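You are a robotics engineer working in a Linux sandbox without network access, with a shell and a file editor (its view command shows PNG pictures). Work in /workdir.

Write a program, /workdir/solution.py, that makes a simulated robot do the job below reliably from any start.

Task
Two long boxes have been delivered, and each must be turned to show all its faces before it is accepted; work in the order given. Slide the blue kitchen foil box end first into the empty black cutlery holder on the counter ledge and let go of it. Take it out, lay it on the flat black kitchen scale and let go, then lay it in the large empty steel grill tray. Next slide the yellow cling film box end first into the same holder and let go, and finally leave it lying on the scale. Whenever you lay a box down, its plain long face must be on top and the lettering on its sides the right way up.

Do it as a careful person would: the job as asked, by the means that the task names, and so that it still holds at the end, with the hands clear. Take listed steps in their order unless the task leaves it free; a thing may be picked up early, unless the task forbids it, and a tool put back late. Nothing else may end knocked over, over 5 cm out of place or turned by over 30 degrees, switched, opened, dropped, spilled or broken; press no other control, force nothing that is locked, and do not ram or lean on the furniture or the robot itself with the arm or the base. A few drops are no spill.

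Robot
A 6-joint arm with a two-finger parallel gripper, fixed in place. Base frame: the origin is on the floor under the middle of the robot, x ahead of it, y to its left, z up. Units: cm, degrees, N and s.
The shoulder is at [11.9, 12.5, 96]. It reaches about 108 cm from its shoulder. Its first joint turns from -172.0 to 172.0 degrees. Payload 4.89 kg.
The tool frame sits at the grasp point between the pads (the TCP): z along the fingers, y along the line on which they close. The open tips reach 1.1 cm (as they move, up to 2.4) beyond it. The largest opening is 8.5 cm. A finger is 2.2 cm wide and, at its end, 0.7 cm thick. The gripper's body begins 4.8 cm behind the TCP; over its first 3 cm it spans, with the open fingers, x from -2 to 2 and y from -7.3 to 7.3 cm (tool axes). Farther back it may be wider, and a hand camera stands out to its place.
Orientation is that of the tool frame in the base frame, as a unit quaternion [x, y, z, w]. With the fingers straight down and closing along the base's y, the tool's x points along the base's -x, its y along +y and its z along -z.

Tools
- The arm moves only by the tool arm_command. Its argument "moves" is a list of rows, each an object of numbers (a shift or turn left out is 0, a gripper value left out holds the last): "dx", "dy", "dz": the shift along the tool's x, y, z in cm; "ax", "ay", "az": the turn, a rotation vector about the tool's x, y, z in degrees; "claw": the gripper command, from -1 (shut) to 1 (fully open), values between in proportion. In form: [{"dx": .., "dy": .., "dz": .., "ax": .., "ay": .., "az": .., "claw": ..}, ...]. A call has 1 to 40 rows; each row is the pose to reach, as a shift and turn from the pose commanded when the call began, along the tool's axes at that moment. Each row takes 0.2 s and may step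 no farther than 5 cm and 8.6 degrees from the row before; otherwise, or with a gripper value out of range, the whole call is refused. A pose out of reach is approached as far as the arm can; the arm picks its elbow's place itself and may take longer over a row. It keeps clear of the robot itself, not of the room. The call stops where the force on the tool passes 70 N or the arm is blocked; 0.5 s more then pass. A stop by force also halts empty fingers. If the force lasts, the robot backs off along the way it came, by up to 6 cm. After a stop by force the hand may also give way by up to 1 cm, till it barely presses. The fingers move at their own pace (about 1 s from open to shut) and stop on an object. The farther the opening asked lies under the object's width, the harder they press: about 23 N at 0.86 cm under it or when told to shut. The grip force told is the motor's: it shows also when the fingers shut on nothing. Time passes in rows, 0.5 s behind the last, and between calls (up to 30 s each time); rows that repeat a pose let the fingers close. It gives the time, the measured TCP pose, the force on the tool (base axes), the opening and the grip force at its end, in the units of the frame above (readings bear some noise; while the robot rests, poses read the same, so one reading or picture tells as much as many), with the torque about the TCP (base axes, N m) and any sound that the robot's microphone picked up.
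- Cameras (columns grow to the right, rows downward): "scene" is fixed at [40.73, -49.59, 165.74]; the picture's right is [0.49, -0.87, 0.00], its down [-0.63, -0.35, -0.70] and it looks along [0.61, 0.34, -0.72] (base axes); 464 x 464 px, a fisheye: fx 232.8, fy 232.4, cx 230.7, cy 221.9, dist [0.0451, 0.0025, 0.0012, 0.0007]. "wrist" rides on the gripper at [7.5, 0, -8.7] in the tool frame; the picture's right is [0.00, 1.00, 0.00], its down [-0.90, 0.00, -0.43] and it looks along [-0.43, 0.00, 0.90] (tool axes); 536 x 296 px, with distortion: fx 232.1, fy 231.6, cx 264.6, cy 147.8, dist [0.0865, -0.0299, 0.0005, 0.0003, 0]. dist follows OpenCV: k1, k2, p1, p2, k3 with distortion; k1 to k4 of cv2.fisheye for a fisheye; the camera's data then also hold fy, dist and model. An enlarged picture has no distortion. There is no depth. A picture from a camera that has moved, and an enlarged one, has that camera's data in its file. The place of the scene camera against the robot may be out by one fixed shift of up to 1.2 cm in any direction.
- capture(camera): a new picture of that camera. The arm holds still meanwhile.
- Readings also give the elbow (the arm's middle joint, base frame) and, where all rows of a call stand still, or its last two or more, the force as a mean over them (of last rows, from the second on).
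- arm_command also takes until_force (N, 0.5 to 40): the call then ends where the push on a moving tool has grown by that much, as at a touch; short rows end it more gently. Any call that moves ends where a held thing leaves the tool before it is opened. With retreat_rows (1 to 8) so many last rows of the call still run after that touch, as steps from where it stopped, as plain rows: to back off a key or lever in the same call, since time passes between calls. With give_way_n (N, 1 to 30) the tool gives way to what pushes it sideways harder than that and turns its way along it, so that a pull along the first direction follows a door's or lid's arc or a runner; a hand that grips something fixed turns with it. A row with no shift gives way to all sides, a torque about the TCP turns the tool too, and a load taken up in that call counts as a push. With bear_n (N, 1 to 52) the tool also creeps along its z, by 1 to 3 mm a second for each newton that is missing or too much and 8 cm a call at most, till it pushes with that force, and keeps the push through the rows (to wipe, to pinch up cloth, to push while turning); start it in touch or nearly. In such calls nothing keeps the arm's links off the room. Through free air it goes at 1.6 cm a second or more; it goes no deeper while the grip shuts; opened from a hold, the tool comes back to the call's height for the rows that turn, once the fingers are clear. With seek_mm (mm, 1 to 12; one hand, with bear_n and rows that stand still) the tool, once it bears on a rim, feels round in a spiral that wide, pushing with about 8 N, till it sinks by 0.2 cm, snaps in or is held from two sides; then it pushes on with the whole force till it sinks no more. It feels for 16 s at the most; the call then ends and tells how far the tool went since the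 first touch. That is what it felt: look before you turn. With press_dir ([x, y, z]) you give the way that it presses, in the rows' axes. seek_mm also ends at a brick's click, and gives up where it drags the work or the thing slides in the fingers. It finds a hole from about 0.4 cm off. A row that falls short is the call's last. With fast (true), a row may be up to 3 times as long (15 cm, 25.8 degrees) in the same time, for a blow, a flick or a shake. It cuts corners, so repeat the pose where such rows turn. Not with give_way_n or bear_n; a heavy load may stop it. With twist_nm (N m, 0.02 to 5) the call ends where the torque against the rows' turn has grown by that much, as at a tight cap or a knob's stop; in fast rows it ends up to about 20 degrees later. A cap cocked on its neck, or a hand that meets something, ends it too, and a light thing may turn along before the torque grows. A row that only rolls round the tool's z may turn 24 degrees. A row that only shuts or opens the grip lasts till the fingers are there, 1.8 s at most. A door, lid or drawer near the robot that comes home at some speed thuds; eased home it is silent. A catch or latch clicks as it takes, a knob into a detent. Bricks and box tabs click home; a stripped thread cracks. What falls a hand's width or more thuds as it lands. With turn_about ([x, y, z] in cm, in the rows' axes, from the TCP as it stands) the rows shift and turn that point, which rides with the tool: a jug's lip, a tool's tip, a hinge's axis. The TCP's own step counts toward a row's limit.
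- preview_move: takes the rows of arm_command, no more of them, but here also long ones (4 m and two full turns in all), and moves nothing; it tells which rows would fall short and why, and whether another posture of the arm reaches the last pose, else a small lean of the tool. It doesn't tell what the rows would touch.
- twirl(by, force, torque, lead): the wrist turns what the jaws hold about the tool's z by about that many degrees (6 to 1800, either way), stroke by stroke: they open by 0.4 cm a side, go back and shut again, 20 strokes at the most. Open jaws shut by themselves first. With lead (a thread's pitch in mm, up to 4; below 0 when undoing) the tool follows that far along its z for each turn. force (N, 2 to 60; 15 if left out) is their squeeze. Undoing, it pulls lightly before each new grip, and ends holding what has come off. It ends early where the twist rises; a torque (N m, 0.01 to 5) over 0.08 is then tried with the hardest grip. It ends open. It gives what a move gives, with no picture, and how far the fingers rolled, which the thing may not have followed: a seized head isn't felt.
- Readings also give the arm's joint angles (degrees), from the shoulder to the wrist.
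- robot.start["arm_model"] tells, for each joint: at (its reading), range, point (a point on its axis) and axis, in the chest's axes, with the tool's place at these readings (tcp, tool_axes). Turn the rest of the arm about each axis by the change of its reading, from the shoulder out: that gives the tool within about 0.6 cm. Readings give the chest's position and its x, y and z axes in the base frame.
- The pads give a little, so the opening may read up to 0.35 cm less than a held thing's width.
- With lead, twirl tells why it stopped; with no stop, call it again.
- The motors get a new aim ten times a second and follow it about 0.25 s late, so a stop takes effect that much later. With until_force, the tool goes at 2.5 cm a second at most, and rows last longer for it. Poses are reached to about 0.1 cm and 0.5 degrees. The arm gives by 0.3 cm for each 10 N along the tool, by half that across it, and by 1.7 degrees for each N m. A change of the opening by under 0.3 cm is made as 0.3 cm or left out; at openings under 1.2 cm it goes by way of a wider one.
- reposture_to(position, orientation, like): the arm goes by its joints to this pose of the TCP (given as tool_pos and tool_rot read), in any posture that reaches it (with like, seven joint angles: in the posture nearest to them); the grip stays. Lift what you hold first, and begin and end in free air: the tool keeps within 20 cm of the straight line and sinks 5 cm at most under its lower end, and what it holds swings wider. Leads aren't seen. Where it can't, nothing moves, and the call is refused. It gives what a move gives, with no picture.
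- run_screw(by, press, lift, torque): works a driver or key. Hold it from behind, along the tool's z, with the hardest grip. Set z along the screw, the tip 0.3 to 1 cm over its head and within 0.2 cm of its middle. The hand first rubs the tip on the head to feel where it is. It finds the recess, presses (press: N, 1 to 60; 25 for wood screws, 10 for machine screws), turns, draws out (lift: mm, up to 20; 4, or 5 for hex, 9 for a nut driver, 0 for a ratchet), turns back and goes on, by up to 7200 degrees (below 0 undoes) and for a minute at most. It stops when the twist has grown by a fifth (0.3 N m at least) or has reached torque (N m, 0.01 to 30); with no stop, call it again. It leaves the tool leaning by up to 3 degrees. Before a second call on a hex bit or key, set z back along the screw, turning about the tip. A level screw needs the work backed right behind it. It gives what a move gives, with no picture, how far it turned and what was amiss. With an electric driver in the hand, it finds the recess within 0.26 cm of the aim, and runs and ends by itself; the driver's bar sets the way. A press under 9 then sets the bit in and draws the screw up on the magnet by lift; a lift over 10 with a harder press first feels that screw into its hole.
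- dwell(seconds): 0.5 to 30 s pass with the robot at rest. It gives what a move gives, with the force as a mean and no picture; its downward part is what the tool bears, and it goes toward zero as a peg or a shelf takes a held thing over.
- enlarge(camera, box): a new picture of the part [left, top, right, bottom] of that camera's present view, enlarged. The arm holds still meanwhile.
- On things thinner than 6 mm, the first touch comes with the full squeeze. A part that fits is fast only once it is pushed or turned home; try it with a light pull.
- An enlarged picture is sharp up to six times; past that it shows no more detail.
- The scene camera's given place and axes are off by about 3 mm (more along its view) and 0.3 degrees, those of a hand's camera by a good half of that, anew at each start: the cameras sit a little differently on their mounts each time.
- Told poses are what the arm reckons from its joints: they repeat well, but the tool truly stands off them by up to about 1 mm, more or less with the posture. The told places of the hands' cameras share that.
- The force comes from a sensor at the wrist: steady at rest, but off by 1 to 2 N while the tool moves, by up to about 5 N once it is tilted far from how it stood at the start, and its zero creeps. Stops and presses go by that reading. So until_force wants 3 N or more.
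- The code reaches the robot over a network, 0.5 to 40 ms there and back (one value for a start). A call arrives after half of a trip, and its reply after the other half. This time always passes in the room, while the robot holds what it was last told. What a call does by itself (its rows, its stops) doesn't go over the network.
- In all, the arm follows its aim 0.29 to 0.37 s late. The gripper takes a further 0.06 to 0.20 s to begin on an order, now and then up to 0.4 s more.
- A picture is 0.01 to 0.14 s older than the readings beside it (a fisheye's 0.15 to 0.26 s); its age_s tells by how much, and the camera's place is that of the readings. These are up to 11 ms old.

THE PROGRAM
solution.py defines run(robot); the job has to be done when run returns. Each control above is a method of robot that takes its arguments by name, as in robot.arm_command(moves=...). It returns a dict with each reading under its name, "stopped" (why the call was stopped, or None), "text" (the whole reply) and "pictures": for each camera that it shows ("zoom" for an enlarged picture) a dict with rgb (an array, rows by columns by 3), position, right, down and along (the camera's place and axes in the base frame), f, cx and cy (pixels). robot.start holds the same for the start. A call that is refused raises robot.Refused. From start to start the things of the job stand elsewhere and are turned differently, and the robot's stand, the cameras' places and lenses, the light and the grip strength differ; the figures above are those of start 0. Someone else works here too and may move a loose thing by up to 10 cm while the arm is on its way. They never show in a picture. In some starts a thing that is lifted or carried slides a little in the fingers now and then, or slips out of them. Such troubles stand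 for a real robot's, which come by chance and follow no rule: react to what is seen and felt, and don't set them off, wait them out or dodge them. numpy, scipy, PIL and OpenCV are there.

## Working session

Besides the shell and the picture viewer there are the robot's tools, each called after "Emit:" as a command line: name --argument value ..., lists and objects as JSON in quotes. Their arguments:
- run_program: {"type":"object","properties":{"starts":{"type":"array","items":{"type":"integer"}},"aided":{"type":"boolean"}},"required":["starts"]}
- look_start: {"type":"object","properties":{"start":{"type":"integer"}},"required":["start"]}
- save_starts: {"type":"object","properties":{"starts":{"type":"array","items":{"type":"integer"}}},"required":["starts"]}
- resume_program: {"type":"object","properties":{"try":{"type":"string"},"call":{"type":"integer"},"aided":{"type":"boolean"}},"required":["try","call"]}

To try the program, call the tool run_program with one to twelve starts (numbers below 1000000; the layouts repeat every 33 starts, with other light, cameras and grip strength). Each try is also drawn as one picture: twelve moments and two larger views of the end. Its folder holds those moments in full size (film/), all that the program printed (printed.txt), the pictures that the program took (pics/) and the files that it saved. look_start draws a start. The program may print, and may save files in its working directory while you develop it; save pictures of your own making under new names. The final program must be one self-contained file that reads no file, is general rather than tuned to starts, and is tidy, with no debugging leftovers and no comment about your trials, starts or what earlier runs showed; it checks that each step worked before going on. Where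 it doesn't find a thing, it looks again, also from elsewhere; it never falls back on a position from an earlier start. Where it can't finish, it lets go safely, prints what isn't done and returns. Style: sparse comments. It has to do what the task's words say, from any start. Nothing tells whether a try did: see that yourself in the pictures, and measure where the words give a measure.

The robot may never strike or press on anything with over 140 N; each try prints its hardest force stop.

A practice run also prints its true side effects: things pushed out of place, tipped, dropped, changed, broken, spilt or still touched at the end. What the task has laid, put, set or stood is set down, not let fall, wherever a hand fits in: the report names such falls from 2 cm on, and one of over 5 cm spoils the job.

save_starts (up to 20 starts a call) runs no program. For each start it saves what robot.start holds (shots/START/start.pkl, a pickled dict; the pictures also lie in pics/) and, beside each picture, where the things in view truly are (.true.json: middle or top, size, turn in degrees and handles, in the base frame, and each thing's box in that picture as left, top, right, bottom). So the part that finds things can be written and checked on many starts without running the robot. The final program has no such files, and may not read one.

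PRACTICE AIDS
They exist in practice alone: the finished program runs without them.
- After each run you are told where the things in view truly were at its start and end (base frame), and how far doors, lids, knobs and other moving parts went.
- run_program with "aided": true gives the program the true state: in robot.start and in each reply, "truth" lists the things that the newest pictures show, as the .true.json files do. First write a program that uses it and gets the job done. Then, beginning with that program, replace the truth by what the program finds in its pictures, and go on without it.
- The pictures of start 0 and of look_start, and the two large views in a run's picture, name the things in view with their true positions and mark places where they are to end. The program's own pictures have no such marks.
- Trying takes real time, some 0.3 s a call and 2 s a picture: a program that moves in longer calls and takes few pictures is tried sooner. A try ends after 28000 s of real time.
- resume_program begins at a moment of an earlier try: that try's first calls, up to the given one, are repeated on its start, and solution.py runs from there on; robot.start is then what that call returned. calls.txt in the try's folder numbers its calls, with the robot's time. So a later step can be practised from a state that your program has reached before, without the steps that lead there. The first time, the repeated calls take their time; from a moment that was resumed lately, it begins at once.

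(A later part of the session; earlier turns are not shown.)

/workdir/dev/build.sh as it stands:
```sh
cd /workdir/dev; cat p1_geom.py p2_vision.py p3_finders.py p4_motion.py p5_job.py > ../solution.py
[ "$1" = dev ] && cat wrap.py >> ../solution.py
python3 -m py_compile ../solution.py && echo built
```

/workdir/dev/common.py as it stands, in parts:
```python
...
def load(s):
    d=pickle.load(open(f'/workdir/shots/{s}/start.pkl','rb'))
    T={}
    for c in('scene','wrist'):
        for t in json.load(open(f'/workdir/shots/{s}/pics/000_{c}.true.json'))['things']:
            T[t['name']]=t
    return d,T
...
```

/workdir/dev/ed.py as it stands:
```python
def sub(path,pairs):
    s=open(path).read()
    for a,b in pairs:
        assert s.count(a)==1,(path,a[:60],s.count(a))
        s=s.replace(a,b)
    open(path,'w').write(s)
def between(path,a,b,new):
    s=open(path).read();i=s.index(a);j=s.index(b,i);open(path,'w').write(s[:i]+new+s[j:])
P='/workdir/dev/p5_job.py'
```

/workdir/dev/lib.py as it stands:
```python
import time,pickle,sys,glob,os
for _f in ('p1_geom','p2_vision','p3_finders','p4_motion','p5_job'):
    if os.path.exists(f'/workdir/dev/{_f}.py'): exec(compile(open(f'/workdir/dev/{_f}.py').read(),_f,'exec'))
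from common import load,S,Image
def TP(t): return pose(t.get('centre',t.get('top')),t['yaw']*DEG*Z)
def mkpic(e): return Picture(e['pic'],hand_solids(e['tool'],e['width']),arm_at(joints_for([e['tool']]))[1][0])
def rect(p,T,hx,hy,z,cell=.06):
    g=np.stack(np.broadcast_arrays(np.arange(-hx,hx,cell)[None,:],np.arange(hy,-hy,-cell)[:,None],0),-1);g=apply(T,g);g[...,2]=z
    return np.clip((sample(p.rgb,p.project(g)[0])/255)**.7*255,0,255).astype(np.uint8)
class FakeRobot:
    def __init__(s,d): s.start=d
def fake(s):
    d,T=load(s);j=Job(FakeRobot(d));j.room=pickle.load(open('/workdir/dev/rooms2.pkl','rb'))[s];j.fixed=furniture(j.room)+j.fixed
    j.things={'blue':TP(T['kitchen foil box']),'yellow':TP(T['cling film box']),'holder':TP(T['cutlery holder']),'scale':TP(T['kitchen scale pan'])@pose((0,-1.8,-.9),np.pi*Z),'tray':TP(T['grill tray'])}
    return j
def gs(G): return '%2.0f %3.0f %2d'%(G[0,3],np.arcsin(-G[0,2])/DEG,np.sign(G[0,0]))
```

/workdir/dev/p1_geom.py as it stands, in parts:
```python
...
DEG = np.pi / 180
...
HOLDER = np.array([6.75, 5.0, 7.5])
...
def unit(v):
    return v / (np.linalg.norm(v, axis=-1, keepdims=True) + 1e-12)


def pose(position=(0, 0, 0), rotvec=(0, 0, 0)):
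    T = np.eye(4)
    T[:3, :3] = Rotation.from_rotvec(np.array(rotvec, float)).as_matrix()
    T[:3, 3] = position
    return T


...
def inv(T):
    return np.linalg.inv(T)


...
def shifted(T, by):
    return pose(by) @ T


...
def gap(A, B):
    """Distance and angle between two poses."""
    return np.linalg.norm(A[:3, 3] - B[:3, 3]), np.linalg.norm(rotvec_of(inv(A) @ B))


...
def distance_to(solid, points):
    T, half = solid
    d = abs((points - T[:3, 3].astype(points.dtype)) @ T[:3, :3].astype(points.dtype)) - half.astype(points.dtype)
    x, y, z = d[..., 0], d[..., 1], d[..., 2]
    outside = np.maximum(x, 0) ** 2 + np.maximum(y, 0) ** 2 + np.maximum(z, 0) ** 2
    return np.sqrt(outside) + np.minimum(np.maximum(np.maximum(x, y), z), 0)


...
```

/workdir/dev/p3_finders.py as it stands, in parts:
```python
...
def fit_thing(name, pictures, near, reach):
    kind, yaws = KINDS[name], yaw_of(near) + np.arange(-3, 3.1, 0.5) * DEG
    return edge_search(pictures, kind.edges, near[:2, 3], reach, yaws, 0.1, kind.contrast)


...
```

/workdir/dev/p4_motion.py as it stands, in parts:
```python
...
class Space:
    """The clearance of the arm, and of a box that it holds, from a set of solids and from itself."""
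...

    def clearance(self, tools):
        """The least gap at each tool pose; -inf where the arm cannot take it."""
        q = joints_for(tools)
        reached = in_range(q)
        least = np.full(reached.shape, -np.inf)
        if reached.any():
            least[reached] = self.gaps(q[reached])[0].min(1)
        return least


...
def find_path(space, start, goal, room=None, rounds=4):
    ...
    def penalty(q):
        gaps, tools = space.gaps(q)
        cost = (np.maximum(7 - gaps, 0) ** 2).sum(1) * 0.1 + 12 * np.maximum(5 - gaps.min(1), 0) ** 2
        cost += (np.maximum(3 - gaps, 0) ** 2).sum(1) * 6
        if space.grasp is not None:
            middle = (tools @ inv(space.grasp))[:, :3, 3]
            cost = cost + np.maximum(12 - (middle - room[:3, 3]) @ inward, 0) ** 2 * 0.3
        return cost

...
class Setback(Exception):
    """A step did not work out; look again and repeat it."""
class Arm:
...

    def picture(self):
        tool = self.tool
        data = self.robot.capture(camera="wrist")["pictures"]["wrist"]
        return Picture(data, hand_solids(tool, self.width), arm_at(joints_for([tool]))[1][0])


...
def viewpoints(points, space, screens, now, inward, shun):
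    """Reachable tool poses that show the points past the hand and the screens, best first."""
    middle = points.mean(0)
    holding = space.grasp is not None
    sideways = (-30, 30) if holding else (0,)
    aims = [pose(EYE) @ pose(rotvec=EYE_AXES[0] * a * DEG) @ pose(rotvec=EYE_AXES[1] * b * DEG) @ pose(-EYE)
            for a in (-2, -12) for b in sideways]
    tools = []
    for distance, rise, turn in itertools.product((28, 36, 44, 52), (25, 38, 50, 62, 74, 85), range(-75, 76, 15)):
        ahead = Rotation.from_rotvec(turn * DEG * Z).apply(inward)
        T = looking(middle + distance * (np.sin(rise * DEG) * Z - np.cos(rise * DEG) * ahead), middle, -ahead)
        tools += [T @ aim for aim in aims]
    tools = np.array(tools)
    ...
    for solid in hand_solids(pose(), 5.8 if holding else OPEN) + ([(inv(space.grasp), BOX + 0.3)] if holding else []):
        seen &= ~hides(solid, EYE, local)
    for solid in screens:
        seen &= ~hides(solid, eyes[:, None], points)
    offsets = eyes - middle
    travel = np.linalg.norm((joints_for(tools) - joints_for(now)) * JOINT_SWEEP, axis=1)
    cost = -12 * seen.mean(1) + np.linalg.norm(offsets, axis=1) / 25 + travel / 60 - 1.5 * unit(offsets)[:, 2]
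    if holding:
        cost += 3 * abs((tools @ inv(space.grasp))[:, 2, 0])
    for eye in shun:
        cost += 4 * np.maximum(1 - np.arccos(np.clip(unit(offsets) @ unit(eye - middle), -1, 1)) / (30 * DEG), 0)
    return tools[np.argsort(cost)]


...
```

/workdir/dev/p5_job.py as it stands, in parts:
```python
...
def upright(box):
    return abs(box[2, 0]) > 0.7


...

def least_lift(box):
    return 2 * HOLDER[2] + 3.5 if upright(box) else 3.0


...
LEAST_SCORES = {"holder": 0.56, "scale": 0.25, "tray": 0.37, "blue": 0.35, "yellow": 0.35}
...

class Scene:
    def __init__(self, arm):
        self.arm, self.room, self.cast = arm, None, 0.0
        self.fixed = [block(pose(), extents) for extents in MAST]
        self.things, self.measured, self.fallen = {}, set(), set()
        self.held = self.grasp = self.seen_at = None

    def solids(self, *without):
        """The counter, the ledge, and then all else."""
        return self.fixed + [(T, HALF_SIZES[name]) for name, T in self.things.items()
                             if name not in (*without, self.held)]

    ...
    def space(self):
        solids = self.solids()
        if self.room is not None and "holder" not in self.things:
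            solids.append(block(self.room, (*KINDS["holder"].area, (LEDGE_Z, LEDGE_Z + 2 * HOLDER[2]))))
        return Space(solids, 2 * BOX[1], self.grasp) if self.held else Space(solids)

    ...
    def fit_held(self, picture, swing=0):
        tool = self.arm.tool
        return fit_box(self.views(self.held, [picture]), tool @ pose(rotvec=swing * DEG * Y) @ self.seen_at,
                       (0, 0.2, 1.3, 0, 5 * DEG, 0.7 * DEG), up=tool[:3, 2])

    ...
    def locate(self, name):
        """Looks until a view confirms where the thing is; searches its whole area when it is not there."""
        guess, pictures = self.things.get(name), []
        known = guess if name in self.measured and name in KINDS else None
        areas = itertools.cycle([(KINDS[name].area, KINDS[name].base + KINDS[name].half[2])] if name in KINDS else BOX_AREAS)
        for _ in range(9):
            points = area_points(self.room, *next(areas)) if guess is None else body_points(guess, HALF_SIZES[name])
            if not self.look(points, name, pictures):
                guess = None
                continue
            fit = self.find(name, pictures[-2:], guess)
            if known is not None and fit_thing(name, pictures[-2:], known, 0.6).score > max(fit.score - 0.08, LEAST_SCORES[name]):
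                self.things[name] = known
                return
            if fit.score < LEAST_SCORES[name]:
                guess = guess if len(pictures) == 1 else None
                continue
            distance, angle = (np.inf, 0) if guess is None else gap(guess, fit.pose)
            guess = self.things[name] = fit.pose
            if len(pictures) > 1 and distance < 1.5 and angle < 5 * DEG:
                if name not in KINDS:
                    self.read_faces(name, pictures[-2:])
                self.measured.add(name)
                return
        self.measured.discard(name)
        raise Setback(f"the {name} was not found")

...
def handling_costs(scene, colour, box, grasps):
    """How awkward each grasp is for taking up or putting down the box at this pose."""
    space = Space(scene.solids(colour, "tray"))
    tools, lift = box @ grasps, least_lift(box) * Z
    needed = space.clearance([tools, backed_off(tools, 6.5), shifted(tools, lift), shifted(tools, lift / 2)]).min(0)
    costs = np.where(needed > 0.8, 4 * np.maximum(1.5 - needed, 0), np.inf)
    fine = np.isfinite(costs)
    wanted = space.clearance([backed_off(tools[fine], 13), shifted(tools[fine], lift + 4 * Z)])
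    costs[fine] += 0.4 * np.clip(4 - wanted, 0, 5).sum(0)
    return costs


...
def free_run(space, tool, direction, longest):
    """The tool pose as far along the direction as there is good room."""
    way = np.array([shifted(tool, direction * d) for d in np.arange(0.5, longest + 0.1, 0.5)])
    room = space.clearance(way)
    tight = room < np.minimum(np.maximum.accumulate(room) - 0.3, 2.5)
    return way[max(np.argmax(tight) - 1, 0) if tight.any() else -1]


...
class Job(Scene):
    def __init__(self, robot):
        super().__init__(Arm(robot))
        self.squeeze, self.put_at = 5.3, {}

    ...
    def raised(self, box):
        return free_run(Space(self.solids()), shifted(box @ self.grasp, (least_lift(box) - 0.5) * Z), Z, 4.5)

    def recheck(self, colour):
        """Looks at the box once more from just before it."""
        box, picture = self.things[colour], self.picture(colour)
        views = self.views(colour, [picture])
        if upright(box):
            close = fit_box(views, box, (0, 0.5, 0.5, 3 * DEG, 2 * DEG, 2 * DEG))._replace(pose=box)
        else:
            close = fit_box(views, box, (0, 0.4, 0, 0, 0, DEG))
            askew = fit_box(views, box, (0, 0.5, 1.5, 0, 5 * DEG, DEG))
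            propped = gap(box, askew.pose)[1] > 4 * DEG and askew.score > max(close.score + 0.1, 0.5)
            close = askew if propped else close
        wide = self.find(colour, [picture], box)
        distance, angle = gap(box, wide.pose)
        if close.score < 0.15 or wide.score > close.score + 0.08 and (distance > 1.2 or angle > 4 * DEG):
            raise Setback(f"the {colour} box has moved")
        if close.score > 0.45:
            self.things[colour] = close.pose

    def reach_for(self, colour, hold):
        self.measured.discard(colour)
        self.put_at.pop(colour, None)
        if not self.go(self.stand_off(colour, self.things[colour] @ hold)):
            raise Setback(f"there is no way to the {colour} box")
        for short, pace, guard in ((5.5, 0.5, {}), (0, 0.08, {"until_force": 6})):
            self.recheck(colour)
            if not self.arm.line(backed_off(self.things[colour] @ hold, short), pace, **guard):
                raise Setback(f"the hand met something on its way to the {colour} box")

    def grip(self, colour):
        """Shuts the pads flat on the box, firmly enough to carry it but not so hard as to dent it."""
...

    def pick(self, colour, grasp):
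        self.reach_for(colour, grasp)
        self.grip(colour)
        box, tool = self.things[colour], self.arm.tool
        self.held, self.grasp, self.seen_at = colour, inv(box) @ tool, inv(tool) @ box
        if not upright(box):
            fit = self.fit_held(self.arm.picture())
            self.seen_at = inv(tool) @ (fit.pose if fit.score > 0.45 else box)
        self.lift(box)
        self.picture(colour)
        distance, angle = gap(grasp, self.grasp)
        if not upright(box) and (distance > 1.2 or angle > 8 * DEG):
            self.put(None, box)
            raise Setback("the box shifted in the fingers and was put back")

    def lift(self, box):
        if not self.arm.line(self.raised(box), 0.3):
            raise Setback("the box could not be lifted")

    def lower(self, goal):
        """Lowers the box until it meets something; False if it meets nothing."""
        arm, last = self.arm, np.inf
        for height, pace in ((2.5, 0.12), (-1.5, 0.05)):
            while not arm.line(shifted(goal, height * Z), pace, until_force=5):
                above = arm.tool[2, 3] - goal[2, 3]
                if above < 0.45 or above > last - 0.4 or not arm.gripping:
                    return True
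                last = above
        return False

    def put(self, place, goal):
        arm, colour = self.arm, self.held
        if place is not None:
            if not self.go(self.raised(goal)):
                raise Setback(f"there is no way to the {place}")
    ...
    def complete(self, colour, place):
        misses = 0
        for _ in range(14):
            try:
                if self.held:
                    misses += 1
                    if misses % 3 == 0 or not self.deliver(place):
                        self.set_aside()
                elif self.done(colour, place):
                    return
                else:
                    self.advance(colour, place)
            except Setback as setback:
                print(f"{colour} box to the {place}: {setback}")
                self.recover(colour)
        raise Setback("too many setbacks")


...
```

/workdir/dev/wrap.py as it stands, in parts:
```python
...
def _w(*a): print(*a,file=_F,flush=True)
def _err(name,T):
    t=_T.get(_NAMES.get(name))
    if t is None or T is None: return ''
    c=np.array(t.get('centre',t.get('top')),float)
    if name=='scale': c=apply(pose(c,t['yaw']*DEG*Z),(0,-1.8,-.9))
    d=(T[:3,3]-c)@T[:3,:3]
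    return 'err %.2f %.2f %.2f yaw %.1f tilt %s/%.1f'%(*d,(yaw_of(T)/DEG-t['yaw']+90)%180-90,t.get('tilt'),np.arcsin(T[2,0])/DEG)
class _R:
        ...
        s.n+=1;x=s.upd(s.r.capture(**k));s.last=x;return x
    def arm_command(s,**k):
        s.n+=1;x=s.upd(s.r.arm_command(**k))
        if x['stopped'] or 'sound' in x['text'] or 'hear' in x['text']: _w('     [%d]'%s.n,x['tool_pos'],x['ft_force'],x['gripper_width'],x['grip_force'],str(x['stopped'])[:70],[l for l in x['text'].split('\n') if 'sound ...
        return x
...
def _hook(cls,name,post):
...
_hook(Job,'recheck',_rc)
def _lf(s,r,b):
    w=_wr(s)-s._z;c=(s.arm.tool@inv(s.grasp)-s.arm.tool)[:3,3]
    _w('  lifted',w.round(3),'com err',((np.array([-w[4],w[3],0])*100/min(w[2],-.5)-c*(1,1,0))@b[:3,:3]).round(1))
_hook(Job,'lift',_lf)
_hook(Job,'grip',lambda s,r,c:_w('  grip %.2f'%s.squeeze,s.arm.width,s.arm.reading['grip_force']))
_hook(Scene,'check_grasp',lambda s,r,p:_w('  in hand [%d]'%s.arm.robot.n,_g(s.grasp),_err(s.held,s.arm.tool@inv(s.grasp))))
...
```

```bash
cd /workdir/dev; python3 - <<'E'
from ed import *
sub('p4_motion.py',[
('''    def clearance(self, tools):''','''    def end_cost(self, tools):
        """Dislikes things just past the ends of the held box, which may slide along itself unseen."""
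        points = (tools @ inv(self.grasp) @ np.array([(-22, 0, 0, 1), (22, 0, 0, 1)]).T)[:, :3].transpose(0, 2, 1)
        room = np.min([distance_to(solid, points) for solid in self.solids], 0)
        return (np.maximum(7 - room, 0) ** 2).sum(1)

    def clearance(self, tools):'''),
('''            cost = cost + np.maximum(12 - (middle - room[:3, 3]) @ inward, 0) ** 2 * 0.3
''','''            cost += np.maximum(12 - (middle - room[:3, 3]) @ inward, 0) ** 2 * 0.3 + 3 * space.end_cost(tools)
'''),
('sideways = (-30, 30) if holding','sideways = (-39, -30, 30, 39) if holding'),
('''        cost += 3 * abs((tools @ inv(space.grasp))[:, 2, 0])
''','''        cost += 2 * abs((tools @ inv(space.grasp))[:, 2, 0]) + 0.1 * space.end_cost(tools)
'''),
('''    def picture(self):
''','''    def load(self):
        """The mean force and torque on the resting tool."""
        replies = [self.robot.dwell(seconds=0.5) for _ in range(5)]
        return np.mean([(reply["ft_force"], reply["wrist_torque"]) for reply in replies], 0)

    def picture(self):
''')])
sub(P,[
('''def least_lift(box):
    return 2 * HOLDER[2] + 3.5 if upright(box) else 3.0
''','''def lifts(box):
    """How far the box must rise straight up, and how much farther it should."""
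    return (2 * HOLDER[2] + 3.5, 9.0) if upright(box) else (3.0, 4.0)
'''),
('''    tools, lift = box @ grasps, least_lift(box) * Z
''','''    tools, (lift, spare) = box @ grasps, np.outer(lifts(box), Z)
'''),
('shifted(tools[fine], lift + 4 * Z)','shifted(tools[fine], lift + spare)'),
('''        return free_run(Space(self.solids()), shifted(box @ self.grasp, (least_lift(box) - 0.5) * Z), Z, 4.5)
''','''        lift, spare = lifts(box)
        return free_run(Space(self.solids()), shifted(box @ self.grasp, (lift - 0.5) * Z), Z, spare + 0.5)
'''),
('if self.room is not None and "holder" not in self.things:','if self.room is not None and "holder" not in self.measured:'),
('''

class Scene:''','''

def still_at(name, pictures, T, best):
    """Whether the thing's edges show at T about as well as at the best fit."""
    there = fit_thing(name, pictures, T, 0.6)
    return there.seen > 0.3 and there.score > max(best.score - 0.08, 0.33, LEAST_SCORES[name] - 0.2 * (1 - there.seen))


class Scene:'''),
('''            if known is not None and fit_thing(name, pictures[-2:], known, 0.6).score > max(fit.score - 0.08, LEAST_SCORES[name]):
                self.things[name] = known
                return
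            if fit.score < LEAST_SCORES[name]:
                guess = guess if len(pictures) == 1 else None
                continue
''','''            if known is not None and still_at(name, pictures[-2:], known, fit):
                self.things[name] = known
                self.measured.add(name)
                return
            self.measured.discard(name)
            if fit.score < LEAST_SCORES[name]:
                guess = guess if len(pictures) < 2 + (known is not None) else None
                continue
'''),
('''        self.measured.discard(name)
        raise Setback(f"the {name} was not found")''','''        raise Setback(f"the {name} was not found")'''),
('''        distance, angle = gap(box, wide.pose)
        if close.score < 0.15 or wide.score > close.score + 0.08 and (distance > 1.2 or angle > 4 * DEG):
            raise Setback(f"the {colour} box has moved")
''','''        aside = np.linalg.norm((inv(box) @ wide.pose)[1:3, 3]) > 1 or gap(box, wide.pose)[1] > 4 * DEG
        if self.doubts < 3 and (close.score < 0.15 or aside and wide.score > close.score + 0.08):
            self.doubts += 1
            raise Setback(f"the {colour} box has moved")
'''),
('''                raise Setback(f"the hand met something on its way to the {colour} box")
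''','''                raise Setback(f"the hand met something on its way to the {colour} box")
        self.doubts = 0
'''),
('self.squeeze, self.put_at = 5.3, {}','self.squeeze, self.doubts, self.put_at = 5.3, 0, {}'),
('misses % 3 == 0','misses % 2 == 0'),
])
between(P,'    def pick(self, colour, grasp):','    def lift','''    def pick(self, colour, grasp):
        arm = self.arm
        self.reach_for(colour, grasp)
        empty = arm.load()
        self.grip(colour)
        box = self.things[colour]
        self.held, self.grasp, self.seen_at = colour, inv(box) @ arm.tool, inv(arm.tool) @ box
        if not upright(box):
            fit = self.fit_held(arm.picture())
            self.seen_at = inv(arm.tool) @ (fit.pose if fit.score > 0.45 else box)
        self.lift(box)
        self.picture(colour)
        if upright(box):
            return
        distance, angle = gap(grasp, self.grasp)
        if angle < 8 * DEG:
            self.balance(*arm.load() - empty)
        if distance > 1.2 or angle > 8 * DEG or abs(self.grasp[0, 3]) > 4.5:
            self.put(None, self.things[colour])
            raise Setback("the box sat badly in the fingers and was put back")

    def balance(self, force, torque):
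        """Corrects where along its length the box is held, from the line of its weight."""
        if force[2] > -2.5:
            return
        tool = self.arm.tool
        box = tool @ inv(self.grasp)
        error = (tool[:3, 3] + 100 * np.cross(Z, torque) / force[2] - box[:3, 3]) @ unit(box[:3, 0] * (1, 1, 0))
        if abs(error) > 1.5:
            self.grasp = pose(-error * X) @ self.grasp
            self.seen_at = self.seen_at @ pose(error * X)
            self.things[self.held] = self.things[self.held] @ pose(error * X)

''')
between('wrap.py','def _lf(s,r,b):',"_hook(Job,'grip'","""_b=Job.balance
def _bal(s,f,t):
    b=s.arm.tool@inv(s.grasp);_w('  balance',f.round(2),'com',((b[:3,3]-s.arm.tool[:3,3]-100*np.cross(Z,t)/min(f[2],-.5))@b[:3,:3])[:2].round(2),_err(s.held,b));_b(s,f,t)
Job.balance=_bal
""")
sub('wrap.py',[("    def arm_command(s,**k):","    def dwell(s,**k):\n        s.n+=1;return s.r.dwell(**k)\n    def arm_command(s,**k):")])
E
bash build.sh dev; python3 t9.py 2>&1 | grep -c . ; python3 - <<'E'
import numpy as np
r=np.array([3.,1,0]);F=np.array([0,0,-5.]);print(100*np.cross([0,0,1],np.cross(r/100,F))/F[2])
E
```

```text
built
32
[ 3.  1. -0.]
```

```bash
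cd /workdir/dev; (python3 t9.py > /tmp/t9.txt 2>&1 &)
```

```text
(no output)
```

Emit:
run_program --starts '[62,50,49,28,10,35,39,44,45,46,56,63]' --aided true

```text
start 62: the program ran to its end; ended at 423 s after 211 calls; force stops 0; side effects: none; picture: runs/015_start62/film.png
truly, at the start (base frame, cm): kitchen foil box middle [42.9, 10.2, 93.0], turned 84.0 degrees; cutlery holder middle [78.4, 23.3, 122.5], turned -84.0 degrees; kitchen scale pan top [47.2, -26.3, 91.8], turned 174.0 degrees; grill tray middle [58.6, -61.0, 91.2], turned 35.0 degrees; cling film box middle [64.1, 5.3, 93.0], turned -52.0 degrees
truly, at the end (base frame, cm): kitchen foil box middle [58.6, -60.7, 93.4], turned 9.0 degrees; cutlery holder middle [81.6, 15.8, 122.5], turned -82.0 degrees; grill tray middle [58.6, -61.0, 91.2], turned 35.0 degrees; cling film box middle [47.1, -26.4, 94.8], turned 175.0 degrees; kitchen scale middle [47.4, -24.5, 90.9], turned 174.0 degrees; dinner plate middle [83.4, -29.8, 119.5], turned -90.0 degrees; dinner plate middle [83.5, -29.9, 120.4], turned -66.0 degrees; dinner plate middle [83.5, -29.7, 118.6], turned -147.0 degrees; dinner plate middle [83.5, -29.7, 117.6], turned -140.0 degrees; dinner plate middle [83.5, -29.8, 116.7], turned 56.0 degrees; dinner plate middle [83.5, -29.8, 115.8], turned -37.0 degrees; dinner plate middle [86.0, -5.4, 118.6], turned -143.0 degrees; dinner plate middle [86.0, -5.4, 120.4], turned 123.0 degrees; dinner plate middle [86.0, -5.3, 117.7], turned -144.0 degrees; dinner plate middle [86.1, -5.3, 119.5], turned -112.0 degrees; dinner plate middle [86.1, -5.3, 116.7], turned 78.0 degrees
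truly, parts that move: top wrapping bench drawer slides from 0 (shut) to 352 (open) mm: 0 at the start, 0 to 0 on the way, 0 at the end; kitchen scale tare button slides from 0 (shut) to 2 (open) mm: -0 at the start, -0 to -0 on the way, -0 at the end; order bar 21 key slides from 0 (shut) to 3 (open) mm: -0 at the start, -0 to -0 on the way, -0 at the end; order bar 22 key slides from 0 (shut) to 3 (open) mm: -0 at the start, -0 to -0 on the way, -0 at the end

start 50: the program ran to its end; ended at 578 s after 293 calls; force stops 0; side effects: none; picture: runs/015_start50/film.png
truly, at the start (base frame, cm): kitchen foil box middle [36.4, 6.4, 93.0], turned 89.0 degrees; cutlery holder middle [83.5, 10.3, 122.5], turned 89.0 degrees; kitchen scale pan top [44.0, -29.5, 91.8], turned 179.0 degrees; grill tray middle [60.9, -67.7, 91.2], turned -108.0 degrees; cling film box middle [56.4, 18.8, 93.0], turned 42.0 degrees
truly, at the end (base frame, cm): kitchen foil box middle [54.7, -66.1, 93.4], turned -109.0 degrees; cutlery holder middle [83.5, 10.3, 122.5], turned 89.0 degrees; kitchen scale pan top [44.0, -29.5, 91.8], turned 179.0 degrees; grill tray middle [60.9, -67.7, 91.2], turned -108.0 degrees; cling film box middle [43.7, -29.3, 94.8], turned 179.0 degrees; kitchen scale middle [44.0, -27.7, 90.9], turned 179.0 degrees; dinner plate middle [80.4, -35.3, 115.8], turned -31.0 degrees; dinner plate middle [80.4, -35.2, 116.7], turned 61.0 degrees; dinner plate middle [80.4, -35.2, 117.6], turned -134.0 degrees; dinner plate middle [80.4, -35.1, 118.6], turned -142.0 degrees; dinner plate middle [80.3, -35.2, 119.5], turned -85.0 degrees; dinner plate middle [80.4, -35.3, 120.4], turned -61.0 degrees
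truly, parts that move: top wrapping bench drawer slides from 0 (shut) to 352 (open) mm: 0 at the start, 0 to 0 on the way, 0 at the end; kitchen scale tare button slides from 0 (shut) to 2 (open) mm: -0 at the start, -0 to -0 on the way, -0 at the end; right pizza warmer door slides from 0 (shut) to 350 (open) mm: 0 at the start, 0 to 0 on the way, 0 at the end
blue box to the tray: the box did not seat at the tray
blue box to the tray: the box did not seat at the tray
blue box to the tray: the box did not seat at the tray

start 49: the program ran to its end; ended at 752 s after 403 calls; force stops 0; side effects: none; picture: runs/015_start49/film.png
truly, at the start (base frame, cm): kitchen foil box middle [43.0, 8.1, 93.0], turned 97.0 degrees; cutlery holder middle [85.4, 14.7, 122.5], turned 97.0 degrees; kitchen scale pan top [55.2, -26.4, 91.8], turned -173.0 degrees; grill tray middle [75.2, -64.7, 91.2], turned 128.0 degrees; cling film box middle [63.8, 9.7, 93.0], turned -141.0 degrees
truly, at the end (base frame, cm): kitchen foil box middle [76.2, -65.2, 93.4], turned -25.0 degrees; cutlery holder middle [85.4, 14.7, 122.5], turned 97.0 degrees; grill tray middle [75.2, -64.7, 91.2], turned 128.0 degrees; cling film box middle [54.9, -26.5, 94.8], turned -174.0 degrees; dinner plate middle [88.3, -30.8, 119.5], turned -77.0 degrees; dinner plate middle [88.4, -30.9, 120.4], turned -53.0 degrees; dinner plate middle [88.4, -30.7, 118.6], turned -135.0 degrees; dinner plate middle [88.4, -30.7, 117.6], turned -127.0 degrees; dinner plate middle [88.4, -30.8, 116.7], turned 69.0 degrees; dinner plate middle [88.4, -30.8, 115.8], turned -24.0 degrees; kitchen scale middle [55.0, -24.7, 90.9], turned -173.0 degrees
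truly, parts that move: top wrapping bench drawer slides from 0 (shut) to 352 (open) mm: 0 at the start, 0 to 0 on the way, 0 at the end; kitchen scale tare button slides from 0 (shut) to 2 (open) mm: -0 at the start, -0 to -0 on the way, -0 at the end; order bar 21 key slides from 0 (shut) to 3 (open) mm: -0 at the start, -0 to -0 on the way, -0 at the end; order bar 22 key slides from 0 (shut) to 3 (open) mm: -0 at the start, -0 to -0 on the way, -0 at the end; order bar 23 key slides from 0 (shut) to 3 (open) mm: -0 at the start, -0 to -0 on the way, -0 at the end; order bar 24 key slides from 0 (shut) to 3 (open) mm: -0 at the start, -0 to -0 on the way, -0 at the end
blue box to the tray: the box did not seat at the tray
blue box to the tray: the box did not seat at the tray
blue box to the tray: the box did not seat at the tray
blue box to the tray: the box did not seat at the tray
blue box to the tray: the blue box has moved
blue box to the tray: the box did not seat at the tray
yellow box to the holder: the box sat badly in the fingers and was put back

start 28: the program ran to its end; ended at 444 s after 213 calls; force stops 0; side effects: none; picture: runs/015_start28/film.png
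truly, at the start (base frame, cm): kitchen foil box middle [33.8, 8.3, 93.0], turned 92.0 degrees; cutlery holder middle [67.0, 23.8, 122.5], turned 74.0 degrees; kitchen scale pan top [42.9, -27.2, 91.8], turned -178.0 degrees; grill tray middle [61.9, -63.3, 91.2], turned -89.0 degrees; cling film box middle [58.6, 4.3, 93.0], turned 180.0 degrees
truly, at the end (base frame, cm): kitchen foil box middle [55.5, -62.9, 93.4], turned 90.0 degrees; cutlery holder middle [67.0, 23.8, 122.5], turned 74.0 degrees; grill tray middle [61.9, -63.3, 91.2], turned -89.0 degrees; cling film box middle [42.6, -27.2, 94.8], turned 17.0 degrees; dinner plate middle [79.4, -30.0, 119.5], turned -82.0 degrees; dinner plate middle [79.5, -30.1, 120.4], turned -58.0 degrees; dinner plate middle [79.5, -29.9, 118.6], turned -140.0 degrees; dinner plate middle [79.5, -30.0, 117.6], turned -132.0 degrees; dinner plate middle [79.5, -30.0, 116.7], turned 64.0 degrees; dinner plate middle [79.5, -30.0, 115.8], turned -29.0 degrees; kitchen scale middle [42.8, -25.4, 90.9], turned -178.0 degrees; kitchen scale tare button middle [37.1, -17.0, 91.9], slid to -0.0 (shut 0.0, open 0.2); dinner plate middle [78.7, -5.5, 118.6], turned -135.0 degrees; dinner plate middle [78.7, -5.5, 120.4], turned 130.0 degrees; dinner plate middle [78.7, -5.5, 119.5], turned -104.0 degrees
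truly, parts that move: kitchen scale tare button slides from 0 (shut) to 2 (open) mm: -0 at the start, -0 to -0 on the way, -0 at the end; top wrapping bench drawer slides from 0 (shut) to 352 (open) mm: 0 at the start, 0 to 0 on the way, 0 at the end

start 10: the program ran to its end; ended at 482 s after 235 calls; force stops 0; side effects: none; picture: runs/015_start10/film.png
truly, at the start (base frame, cm): kitchen foil box middle [35.4, 9.3, 93.0], turned 78.0 degrees; cutlery holder middle [84.2, 9.7, 122.5], turned 92.0 degrees; kitchen scale pan top [46.7, -34.6, 91.8], turned -178.0 degrees; grill tray middle [48.4, -62.8, 91.2], turned -177.0 degrees; cling film box middle [61.1, 6.1, 93.0], turned -179.0 degrees
truly, at the end (base frame, cm): kitchen foil box middle [48.2, -62.7, 93.4], turned 30.0 degrees; cutlery holder middle [84.2, 9.7, 122.5], turned 92.0 degrees; grill tray middle [48.4, -62.8, 91.2], turned -177.0 degrees; cling film box middle [46.3, -35.0, 94.8], turned 2.0 degrees; dinner plate middle [83.3, -36.0, 120.4], turned -58.0 degrees; kitchen scale middle [46.7, -32.8, 90.9], turned -178.0 degrees
truly, parts that move: top wrapping bench drawer slides from 0 (shut) to 352 (open) mm: 0 at the start, 0 to 0 on the way, 0 at the end; kitchen scale tare button slides from 0 (shut) to 2 (open) mm: -0 at the start, -0 to -0 on the way, -0 at the end; right pizza warmer door slides from 0 (shut) to 350 (open) mm: 0 at the start, 0 to 0 on the way, 0 at the end; order bar 21 key slides from 0 (shut) to 3 (open) mm: -0 at the start, -0 to -0 on the way, -0 at the end; order bar 22 key slides from 0 (shut) to 3 (open) mm: -0 at the start, -0 to -0 on the way, -0 at the end
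blue box to the holder: the box sat badly in the fingers and was put back

start 35: the program ran to its end; ended at 418 s after 214 calls; force stops 0; side effects: none; picture: runs/015_start35/film.png
truly, at the start (base frame, cm): kitchen foil box middle [36.3, -17.1, 93.0], turned 44.0 degrees; cutlery holder middle [69.8, -41.7, 122.5], turned -142.0 degrees; kitchen scale pan top [15.9, -47.6, 91.8], turned 134.0 degrees; grill tray middle [7.6, -79.4, 91.2], turned 151.0 degrees; cling film box middle [51.2, -33.8, 93.0], turned -41.0 degrees
truly, at the end (base frame, cm): kitchen foil box middle [7.9, -79.0, 93.4], turned -57.0 degrees; cutlery holder middle [69.8, -41.7, 122.5], turned -142.0 degrees; grill tray middle [7.6, -79.4, 91.2], turned 151.0 degrees; cling film box middle [16.6, -46.9, 94.8], turned 133.0 degrees; kitchen scale middle [17.2, -46.3, 90.9], turned 134.0 degrees; dinner plate middle [38.5, -83.1, 115.8], turned -77.0 degrees; dinner plate middle [38.6, -83.1, 116.7], turned 16.0 degrees; dinner plate middle [38.6, -83.1, 117.6], turned -180.0 degrees; dinner plate middle [38.6, -83.1, 118.6], turned 172.0 degrees; dinner plate middle [38.5, -83.1, 119.5], turned -131.0 degrees; dinner plate middle [38.5, -83.2, 120.4], turned -106.0 degrees; dinner plate middle [56.2, -66.1, 117.7], turned 176.0 degrees; dinner plate middle [56.3, -66.2, 115.8], turned -100.0 degrees; dinner plate middle [56.4, -66.1, 116.7], turned 38.0 degrees; dinner plate middle [56.2, -66.2, 118.6], turned 177.0 degrees; dinner plate middle [56.3, -66.1, 119.5], turned -152.0 degrees
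truly, parts that move: kitchen scale tare button slides from 0 (shut) to 2 (open) mm: -0 at the start, -0 to -0 on the way, -0 at the end; top wrapping bench drawer slides from 0 (shut) to 352 (open) mm: 0 at the start, 0 to 0 on the way, 0 at the end; right pizza warmer door slides from 0 (shut) to 350 (open) mm: 0 at the start, 0 to 0 on the way, 0 at the end

start 39: the program ran to its end; ended at 496 s after 247 calls; force stops 0; side effects: none; picture: runs/015_start39/film.png
truly, at the start (base frame, cm): kitchen foil box middle [41.9, -18.1, 93.0], turned 50.0 degrees; cutlery holder middle [72.1, -41.1, 122.5], turned -63.0 degrees; kitchen scale pan top [24.9, -50.6, 91.8], turned 140.0 degrees; grill tray middle [11.1, -77.1, 91.2], turned -52.0 degrees; cling film box middle [52.8, -41.7, 93.0], turned -60.0 degrees
truly, at the end (base frame, cm): kitchen foil box middle [11.2, -76.8, 93.4], turned -79.0 degrees; cutlery holder middle [72.1, -41.1, 122.5], turned -63.0 degrees; grill tray middle [11.1, -77.1, 91.2], turned -52.0 degrees; cling film box middle [24.6, -50.5, 94.8], turned -41.0 degrees; dinner plate middle [44.0, -84.6, 115.8], turned -71.0 degrees; dinner plate middle [44.0, -84.6, 116.7], turned 22.0 degrees; dinner plate middle [43.9, -84.5, 119.5], turned -124.0 degrees; dinner plate middle [44.0, -84.6, 117.6], turned -174.0 degrees; dinner plate middle [44.0, -84.5, 118.6], turned 178.0 degrees; dinner plate middle [43.9, -84.7, 120.4], turned -100.0 degrees; kitchen scale middle [26.1, -49.3, 90.9], turned 140.0 degrees
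truly, parts that move: top wrapping bench drawer slides from 0 (shut) to 352 (open) mm: 0 at the start, 0 to 0 on the way, 0 at the end; kitchen scale tare button slides from 0 (shut) to 2 (open) mm: -0 at the start, -0 to -0 on the way, -0 at the end; right pizza warmer door slides from 0 (shut) to 350 (open) mm: 0 at the start, 0 to 0 on the way, 0 at the end

start 44: the program ran to its end; ended at 511 s after 262 calls; force stops 0; side effects: none; picture: runs/015_start44/film.png
truly, at the start (base frame, cm): kitchen foil box middle [37.5, 18.7, 93.0], turned 112.0 degrees; cutlery holder middle [68.7, 30.6, 122.5], turned 100.0 degrees; kitchen scale pan top [46.2, -15.3, 91.8], turned -175.0 degrees; grill tray middle [62.2, -62.4, 91.2], turned -9.0 degrees; cling film box middle [54.8, 20.0, 93.0], turned 102.0 degrees
truly, at the end (base frame, cm): kitchen foil box middle [62.1, -62.1, 93.4], turned 18.0 degrees; cutlery holder middle [68.7, 30.6, 122.5], turned 100.0 degrees; grill tray middle [62.2, -62.4, 91.2], turned -9.0 degrees; cling film box middle [46.0, -15.4, 94.8], turned 4.0 degrees; dinner plate middle [83.7, -25.4, 120.4], turned -55.0 degrees; dinner plate middle [83.6, -25.3, 119.5], turned -79.0 degrees; dinner plate middle [83.6, -25.2, 118.6], turned -137.0 degrees; dinner plate middle [83.7, -25.3, 117.6], turned -129.0 degrees; dinner plate middle [83.6, -25.3, 116.7], turned 67.0 degrees; dinner plate middle [83.6, -25.4, 115.8], turned -26.0 degrees; kitchen scale middle [46.0, -13.5, 90.9], turned -175.0 degrees
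truly, parts that move: top wrapping bench drawer slides from 0 (shut) to 352 (open) mm: 0 at the start, 0 to 0 on the way, 0 at the end; kitchen scale tare button slides from 0 (shut) to 2 (open) mm: -0 at the start, -0 to -0 on the way, -0 at the end; right pizza warmer door slides from 0 (shut) to 350 (open) mm: 0 at the start, 0 to 0 on the way, 0 at the end; order bar 21 key slides from 0 (shut) to 3 (open) mm: -0 at the start, -0 to -0 on the way, -0 at the end

start 45: the program ran to its end; ended at 476 s after 230 calls; force stops 0; side effects: none; picture: runs/015_start45/film.png
truly, at the start (base frame, cm): kitchen foil box middle [37.3, 18.0, 93.0], turned -90.0 degrees; cutlery holder middle [68.0, 28.2, 122.5], turned -83.0 degrees; kitchen scale pan top [46.1, -14.0, 91.8], turned -173.0 degrees; grill tray middle [64.0, -46.6, 91.2], turned -150.0 degrees; cling film box middle [60.7, 27.3, 93.0], turned -9.0 degrees
truly, at the end (base frame, cm): kitchen foil box middle [63.7, -46.5, 93.4], turned -177.0 degrees; cutlery holder middle [68.0, 28.2, 122.5], turned -83.0 degrees; kitchen scale pan top [46.1, -14.0, 91.8], turned -173.0 degrees; grill tray middle [64.0, -46.6, 91.2], turned -150.0 degrees; cling film box middle [45.8, -13.4, 94.8], turned 7.0 degrees; dinner plate middle [83.9, -23.9, 119.5], turned -78.0 degrees; dinner plate middle [84.0, -24.0, 120.4], turned -53.0 degrees; dinner plate middle [84.0, -23.8, 118.6], turned -135.0 degrees; dinner plate middle [84.0, -23.9, 117.6], turned -127.0 degrees; dinner plate middle [84.0, -23.9, 116.7], turned 69.0 degrees; dinner plate middle [84.0, -23.9, 115.8], turned -24.0 degrees; kitchen scale middle [45.9, -12.2, 90.9], turned -173.0 degrees; dinner plate middle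 [81.2, 0.5, 120.4], turned 135.0 degrees; dinner plate middle [81.2, 0.4, 118.6], turned -130.0 degrees; dinner plate middle [81.2, 0.5, 119.5], turned -100.0 degrees; dinner plate middle [81.1, 0.5, 117.7], turned -131.0 degrees
truly, parts that move: top wrapping bench drawer slides from 0 (shut) to 352 (open) mm: 0 at the start, 0 to 0 on the way, 0 at the end; kitchen scale tare button slides from 0 (shut) to 2 (open) mm: -0 at the start, -0 to -0 on the way, -0 at the end; right pizza warmer door slides from 0 (shut) to 350 (open) mm: 0 at the start, 0 to 0 on the way, 0 at the end

start 46: the program ran to its end; ended at 554 s after 291 calls; force stops 0; side effects: none; picture: runs/015_start46/film.png
truly, at the start (base frame, cm): kitchen foil box middle [38.2, -5.9, 93.0], turned 76.0 degrees; cutlery holder middle [78.8, 8.2, 122.5], turned 149.0 degrees; kitchen scale pan top [45.4, -40.1, 91.8], turned 175.0 degrees; grill tray middle [39.8, -78.6, 91.2], turned 8.0 degrees; cling film box middle [62.9, -3.4, 93.0], turned 117.0 degrees
truly, at the end (base frame, cm): kitchen foil box middle [39.7, -78.2, 93.4], turned -18.0 degrees; cutlery holder middle [78.8, 8.2, 122.5], turned 149.0 degrees; kitchen scale pan top [45.4, -40.1, 91.8], turned 175.0 degrees; grill tray middle [39.8, -78.6, 91.2], turned 8.0 degrees; cling film box middle [43.0, -40.1, 94.8], turned -6.0 degrees; kitchen scale middle [45.6, -38.3, 90.9], turned 175.0 degrees
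truly, parts that move: top wrapping bench drawer slides from 0 (shut) to 352 (open) mm: 0 at the start, 0 to 0 on the way, 0 at the end; kitchen scale tare button slides from 0 (shut) to 2 (open) mm: -0 at the start, -0 to -0 on the way, -0 at the end; order bar 21 key slides from 0 (shut) to 3 (open) mm: -0 at the start, -0 to -0 on the way, -0 at the end; order bar 22 key slides from 0 (shut) to 3 (open) mm: -0 at the start, -0 to -0 on the way, -0 at the end; order bar 23 key slides from 0 (shut) to 3 (open) mm: -0 at the start, -0 to -0 on the way, -0 at the end
blue box to the holder: the box could not be lifted
yellow box to the holder: the arm was stopped on its way

start 56: the program ran to its end; ended at 706 s after 385 calls; force stops 2, the hardest at 70 N; side effects: none; picture: runs/015_start56/film.png
truly, at the start (base frame, cm): kitchen foil box middle [51.6, 24.7, 93.0], turned 177.0 degrees; cutlery holder middle [75.5, 33.6, 122.5], turned -2.0 degrees; kitchen scale pan top [60.2, -18.0, 91.8], turned -178.0 degrees; grill tray middle [54.8, -56.3, 91.2], turned -54.0 degrees; cling film box middle [73.2, 11.3, 93.0], turned -162.0 degrees
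truly, at the end (base frame, cm): kitchen foil box middle [55.1, -56.7, 93.4], turned -80.0 degrees; cutlery holder middle [75.5, 33.6, 122.5], turned -2.0 degrees; grill tray middle [54.8, -56.3, 91.2], turned -54.0 degrees; cling film box middle [59.9, -18.2, 94.8], turned -178.0 degrees
truly, parts that move: kitchen scale tare button slides from 0 (shut) to 2 (open) mm: -0 at the start, -0 to -0 on the way, -0 at the end; top wrapping bench drawer slides from 0 (shut) to 352 (open) mm: 0 at the start, 0 to 0 on the way, 0 at the end; right pizza warmer door slides from 0 (shut) to 350 (open) mm: 0 at the start, 0 to 0 on the way, 0 at the end; order bar 21 key slides from 0 (shut) to 3 (open) mm: -0 at the start, -0 to -0 on the way, -0 at the end; order bar 22 key slides from 0 (shut) to 3 (open) mm: -0 at the start, -0 to -0 on the way, -0 at the end
yellow box to the holder: the box sat badly in the fingers and was put back
yellow box to the holder: the hand met something on its way to the yellow box
yellow box to the holder: the box sat badly in the fingers and was put back
yellow box to the holder: the yellow box has moved
yellow box to the holder: the box sat badly in the fingers and was put back
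yellow box to the holder: the hand met something on its way to the yellow box
yellow box to the holder: the box sat badly in the fingers and was put back

start 63: the program ran to its end; ended at 449 s after 220 calls; force stops 0; side effects: none; picture: runs/015_start63/film.png
truly, at the start (base frame, cm): kitchen foil box middle [38.5, 15.7, 93.0], turned 88.0 degrees; cutlery holder middle [72.0, 14.0, 122.5], turned 174.0 degrees; kitchen scale pan top [45.4, -20.3, 91.8], turned 178.0 degrees; grill tray middle [54.9, -57.2, 91.2], turned 16.0 degrees; cling film box middle [60.9, 9.4, 93.0], turned 172.0 degrees
truly, at the end (base frame, cm): kitchen foil box middle [54.9, -57.1, 93.4], turned -11.0 degrees; cutlery holder middle [72.0, 14.0, 122.5], turned 174.0 degrees; kitchen scale pan top [45.4, -20.3, 91.8], turned 178.0 degrees; grill tray middle [54.9, -57.2, 91.2], turned 16.0 degrees; cling film box middle [45.3, -20.3, 94.8], turned 178.0 degrees; order bar 21 key middle [12.9, -84.3, 93.8], slid to -0.0 (shut 0.0, open 0.3); order bar 22 key middle [7.7, -84.1, 93.8], slid to -0.0 (shut 0.0, open 0.3)
truly, parts that move: top wrapping bench drawer slides from 0 (shut) to 352 (open) mm: 0 at the start, 0 to 0 on the way, 0 at the end; kitchen scale tare button slides from 0 (shut) to 2 (open) mm: -0 at the start, -0 to -0 on the way, -0 at the end; right pizza warmer door slides from 0 (shut) to 350 (open) mm: 0 at the start, 0 to 0 on the way, 0 at the end; order bar 21 key slides from 0 (shut) to 3 (open) mm: -0 at the start, -0 to -0 on the way, -0 at the end; order bar 22 key slides from 0 (shut) to 3 (open) mm: -0 at the start, -0 to -0 on the way, -0 at the end
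```

```bash
cd /workdir; grep -c "NO" /tmp/t9.txt; grep "NO" /tmp/t9.txt; for d in runs/015*; do echo -n "${d#runs/015_}: "; grep "  balance" $d/trace.txt | sed 's/.*com \[ *\([-0-9.]*\) .*err \([-0-9.]*\) .*/\1|\2/' | tr '\n' ' '; echo; done; awk '/DONE blue tray/,/DONE yellow holder/' runs/015_start56/trace.txt | sed 's/stopped in row [0-9]*: //' | cut -c1-125 | grep -v "find \|faces\|!! pick" | head -64
```

```text
0
start10: -0.01|-0.02 -0.04|-0.11 -0.61|-0.68 
start28: 1.05|-0.07 -0.13|-0.24 -0.48|0.69 
start35: 0.9|0.10 -0.63|-0.17 -0.24|-0.27 
start39: -0.52|-0.03 0.79|-0.15 -1.63|-0.67 1.45|-0.30 
start44: -1.81|0.11 -1.12|-0.06 -0.75|-0.03 0.58|0.06 
start45: -0.8|-0.21 0.03|-0.05 -0.79|-0.03 
start46: -2.73|-0.03 -0.06|-0.01 0.09|-0.18 -0.88|-0.16 -0.82|-0.20 
start49: 0.48|0.09 1.65|-0.08 1.87|-0.04 1.69|-0.07 -0.58|0.14 0.96|0.17 
start50: -0.33|-0.02 1.59|-0.10 -0.58|-0.13 1.31|0.27 
start56: -0.94|-0.01 -0.3|-0.01 -4.95|-5.58 -5.2|-5.83 -4.7|-5.44 -5.77|-5.88 -0.|0.00 
start62: 0.43|-0.09 0.25|-0.02 -0.55|-0.22 
start63: -0.53|0.14 0.17|-0.07 -1.34|0.11 
DONE blue tray [127]
  located yellow err -5.49 -0.43 0.00 yaw -0.7 tilt 0/0.0
  recheck err -5.49 -0.46 0.00 yaw -0.4 tilt 0/0.0
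  recheck err -5.49 -0.42 0.00 yaw -0.4 tilt 0/0.0
  grip 5.30 5.88 23.3
  in hand [146] off -1.1 depth 1.80 pitch -30.1 side -1 err -5.58 -0.02 -0.08 yaw -0.8 tilt 4/-4.9
  balance [ 0.    0.04 -5.06] com [-4.95  0.11] err -5.58 -0.02 -0.08 yaw -0.8 tilt 4/-4.9
     [154] [67.04, 8.9, 94.39] [1.5, -1.3, -2.5] 5.88 23.4 the force on the tool changed by as much as was ask []
  lower True 0.19
  in hand [155] off -6.2 depth 1.80 pitch -30.1 side -1 err -0.47 -0.07 0.28 yaw -0.6 tilt 0/0.7
 put None yaw 16
  located yellow err -0.20 0.11 0.00 yaw 1.3 tilt 0/0.0
  recheck err -0.17 -0.21 -0.22 yaw 0.7 tilt 0/-7.1
     [167] [68.13, 9.01, 101.29] [1.3, -0.2, 0.3] 8.53 0.1 the force on the tool passed its limit at 70 N (the  []
  located yellow err -5.87 0.01 0.00 yaw 0.5 tilt 0/0.0
  recheck err -5.86 -0.46 0.00 yaw -0.5 tilt 0/0.0
  recheck err -5.86 -0.04 0.00 yaw 0.9 tilt 0/0.0
  grip 5.30 5.88 23.7
  in hand [189] off -1.1 depth 1.84 pitch -29.4 side -1 err -5.83 0.03 -0.07 yaw 0.3 tilt 4/-4.1
  balance [ 0.42 -0.02 -5.44] com [-5.2  0.3] err -5.83 0.03 -0.07 yaw 0.3 tilt 4/-4.1
     [197] [66.94, 8.71, 94.53] [1.1, -0.5, -2.0] 5.88 23.8 the force on the tool changed by as much as was ask []
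  lower True 0.37
  in hand [198] off -6.4 depth 1.49 pitch -30.1 side -1 err -0.51 0.09 -0.06 yaw 0.4 tilt 0/-0.7
 put None yaw 17
  located yellow err -0.12 0.16 0.00 yaw 1.1 tilt 0/0.0
 plan_slide (array([-3. ,  0. ,  1.2]), array([ 0.42,  0.  , -0.91]), array([-12.2,  -4.5,   0. ]), True)
  recheck err -0.08 -0.12 -0.30 yaw -0.1 tilt 0/-6.7
  !! recheck the yellow box has moved
  !! slide the yellow box has moved
  located yellow err -5.38 0.09 0.00 yaw 0.3 tilt 0/0.0
  recheck err -5.37 -0.38 0.00 yaw -0.8 tilt 0/0.0
  recheck err -5.37 -0.29 0.00 yaw -1.0 tilt 0/0.0
  grip 5.30 5.92 23.8
  in hand [233] off -1.1 depth 1.83 pitch -29.3 side -1 err -5.44 -0.11 -0.01 yaw -0.2 tilt 4/-4.8
  balance [-0.06 -0.22 -5.1 ] com [-4.7   0.38] err -5.44 -0.11 -0.01 yaw -0.2 tilt 4/-4.8
     [241] [67.45, 8.67, 94.49] [1.8, -1.0, -1.7] 5.88 23.6 the force on the tool changed by as much as was ask []
  lower True 0.32
  in hand [242] off -5.9 depth 1.83 pitch -29.3 side -1 err -0.69 -0.09 0.37 yaw 0.3 tilt 0/0.4
 put None yaw 17
  located yellow err -0.16 -0.40 0.00 yaw -0.9 tilt 0/0.0
 plan_slide (array([-3. ,  0. ,  1.2]), array([ 0.42, -0.  , -0.91]), array([-12.4,  -4. ,   0. ]), True)
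  recheck err -0.14 -0.21 -0.18 yaw 0.1 tilt 0/-7.3
     [254] [68.16, 8.65, 101.59] [1.4, -0.7, 0.1] 8.53 0.1 the force on the tool passed its limit at 70 N (the  []
  !! slide the hand met something on its way to the yellow box
  located yellow err -5.87 0.01 0.00 yaw 0.0 tilt 0/0.0
  recheck err -5.87 -0.47 0.00 yaw -1.0 tilt 0/0.0
  recheck err -5.87 -0.42 0.00 yaw -1.2 tilt 0/0.0
  grip 5.30 5.88 23.7
  in hand [276] off -1.1 depth 1.75 pitch -31.3 side -1 err -5.88 -0.02 -0.06 yaw -0.6 tilt 6/-6.1
  balance [ 0.24  0.28 -5.2 ] com [-5.77 -0.47] err -5.88 -0.02 -0.06 yaw -0.6 tilt 6/-6.1
     [284] [67.19, 8.15, 94.4] [1.6, -1.4, -2.1] 5.88 24.0 the force on the tool changed by as much as was ask []
  lower True 0.15
  in hand [285] off -7.1 depth 1.75 pitch -31.3 side -1 err 0.02 -0.03 0.23 yaw -1.2 tilt 0/0.7
 put None yaw 16
  located yellow err -0.15 0.10 0.00 yaw 0.9 tilt 0/0.0
 plan_slide (array([-4.5, -0. ,  1.2]), array([ 0.42, -0.  , -0.91]), array([-11.8,   5.5,   0. ]), True)
  recheck err -0.15 -0.29 0.00 yaw -0.1 tilt 0/0.0
  recheck err -0.15 -0.04 0.00 yaw 0.3 tilt 0/0.0
  grip 5.30 5.88 24.3
 slid yellow
  located yellow err 0.04 -0.09 0.00 yaw -0.7 tilt 0/0.0
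  recheck err 0.04 -0.37 0.00 yaw -0.7 tilt 0/0.0
  recheck err 0.04 -0.33 0.00 yaw -0.7 tilt 0/0.0
  grip 5.30 5.88 23.1
```

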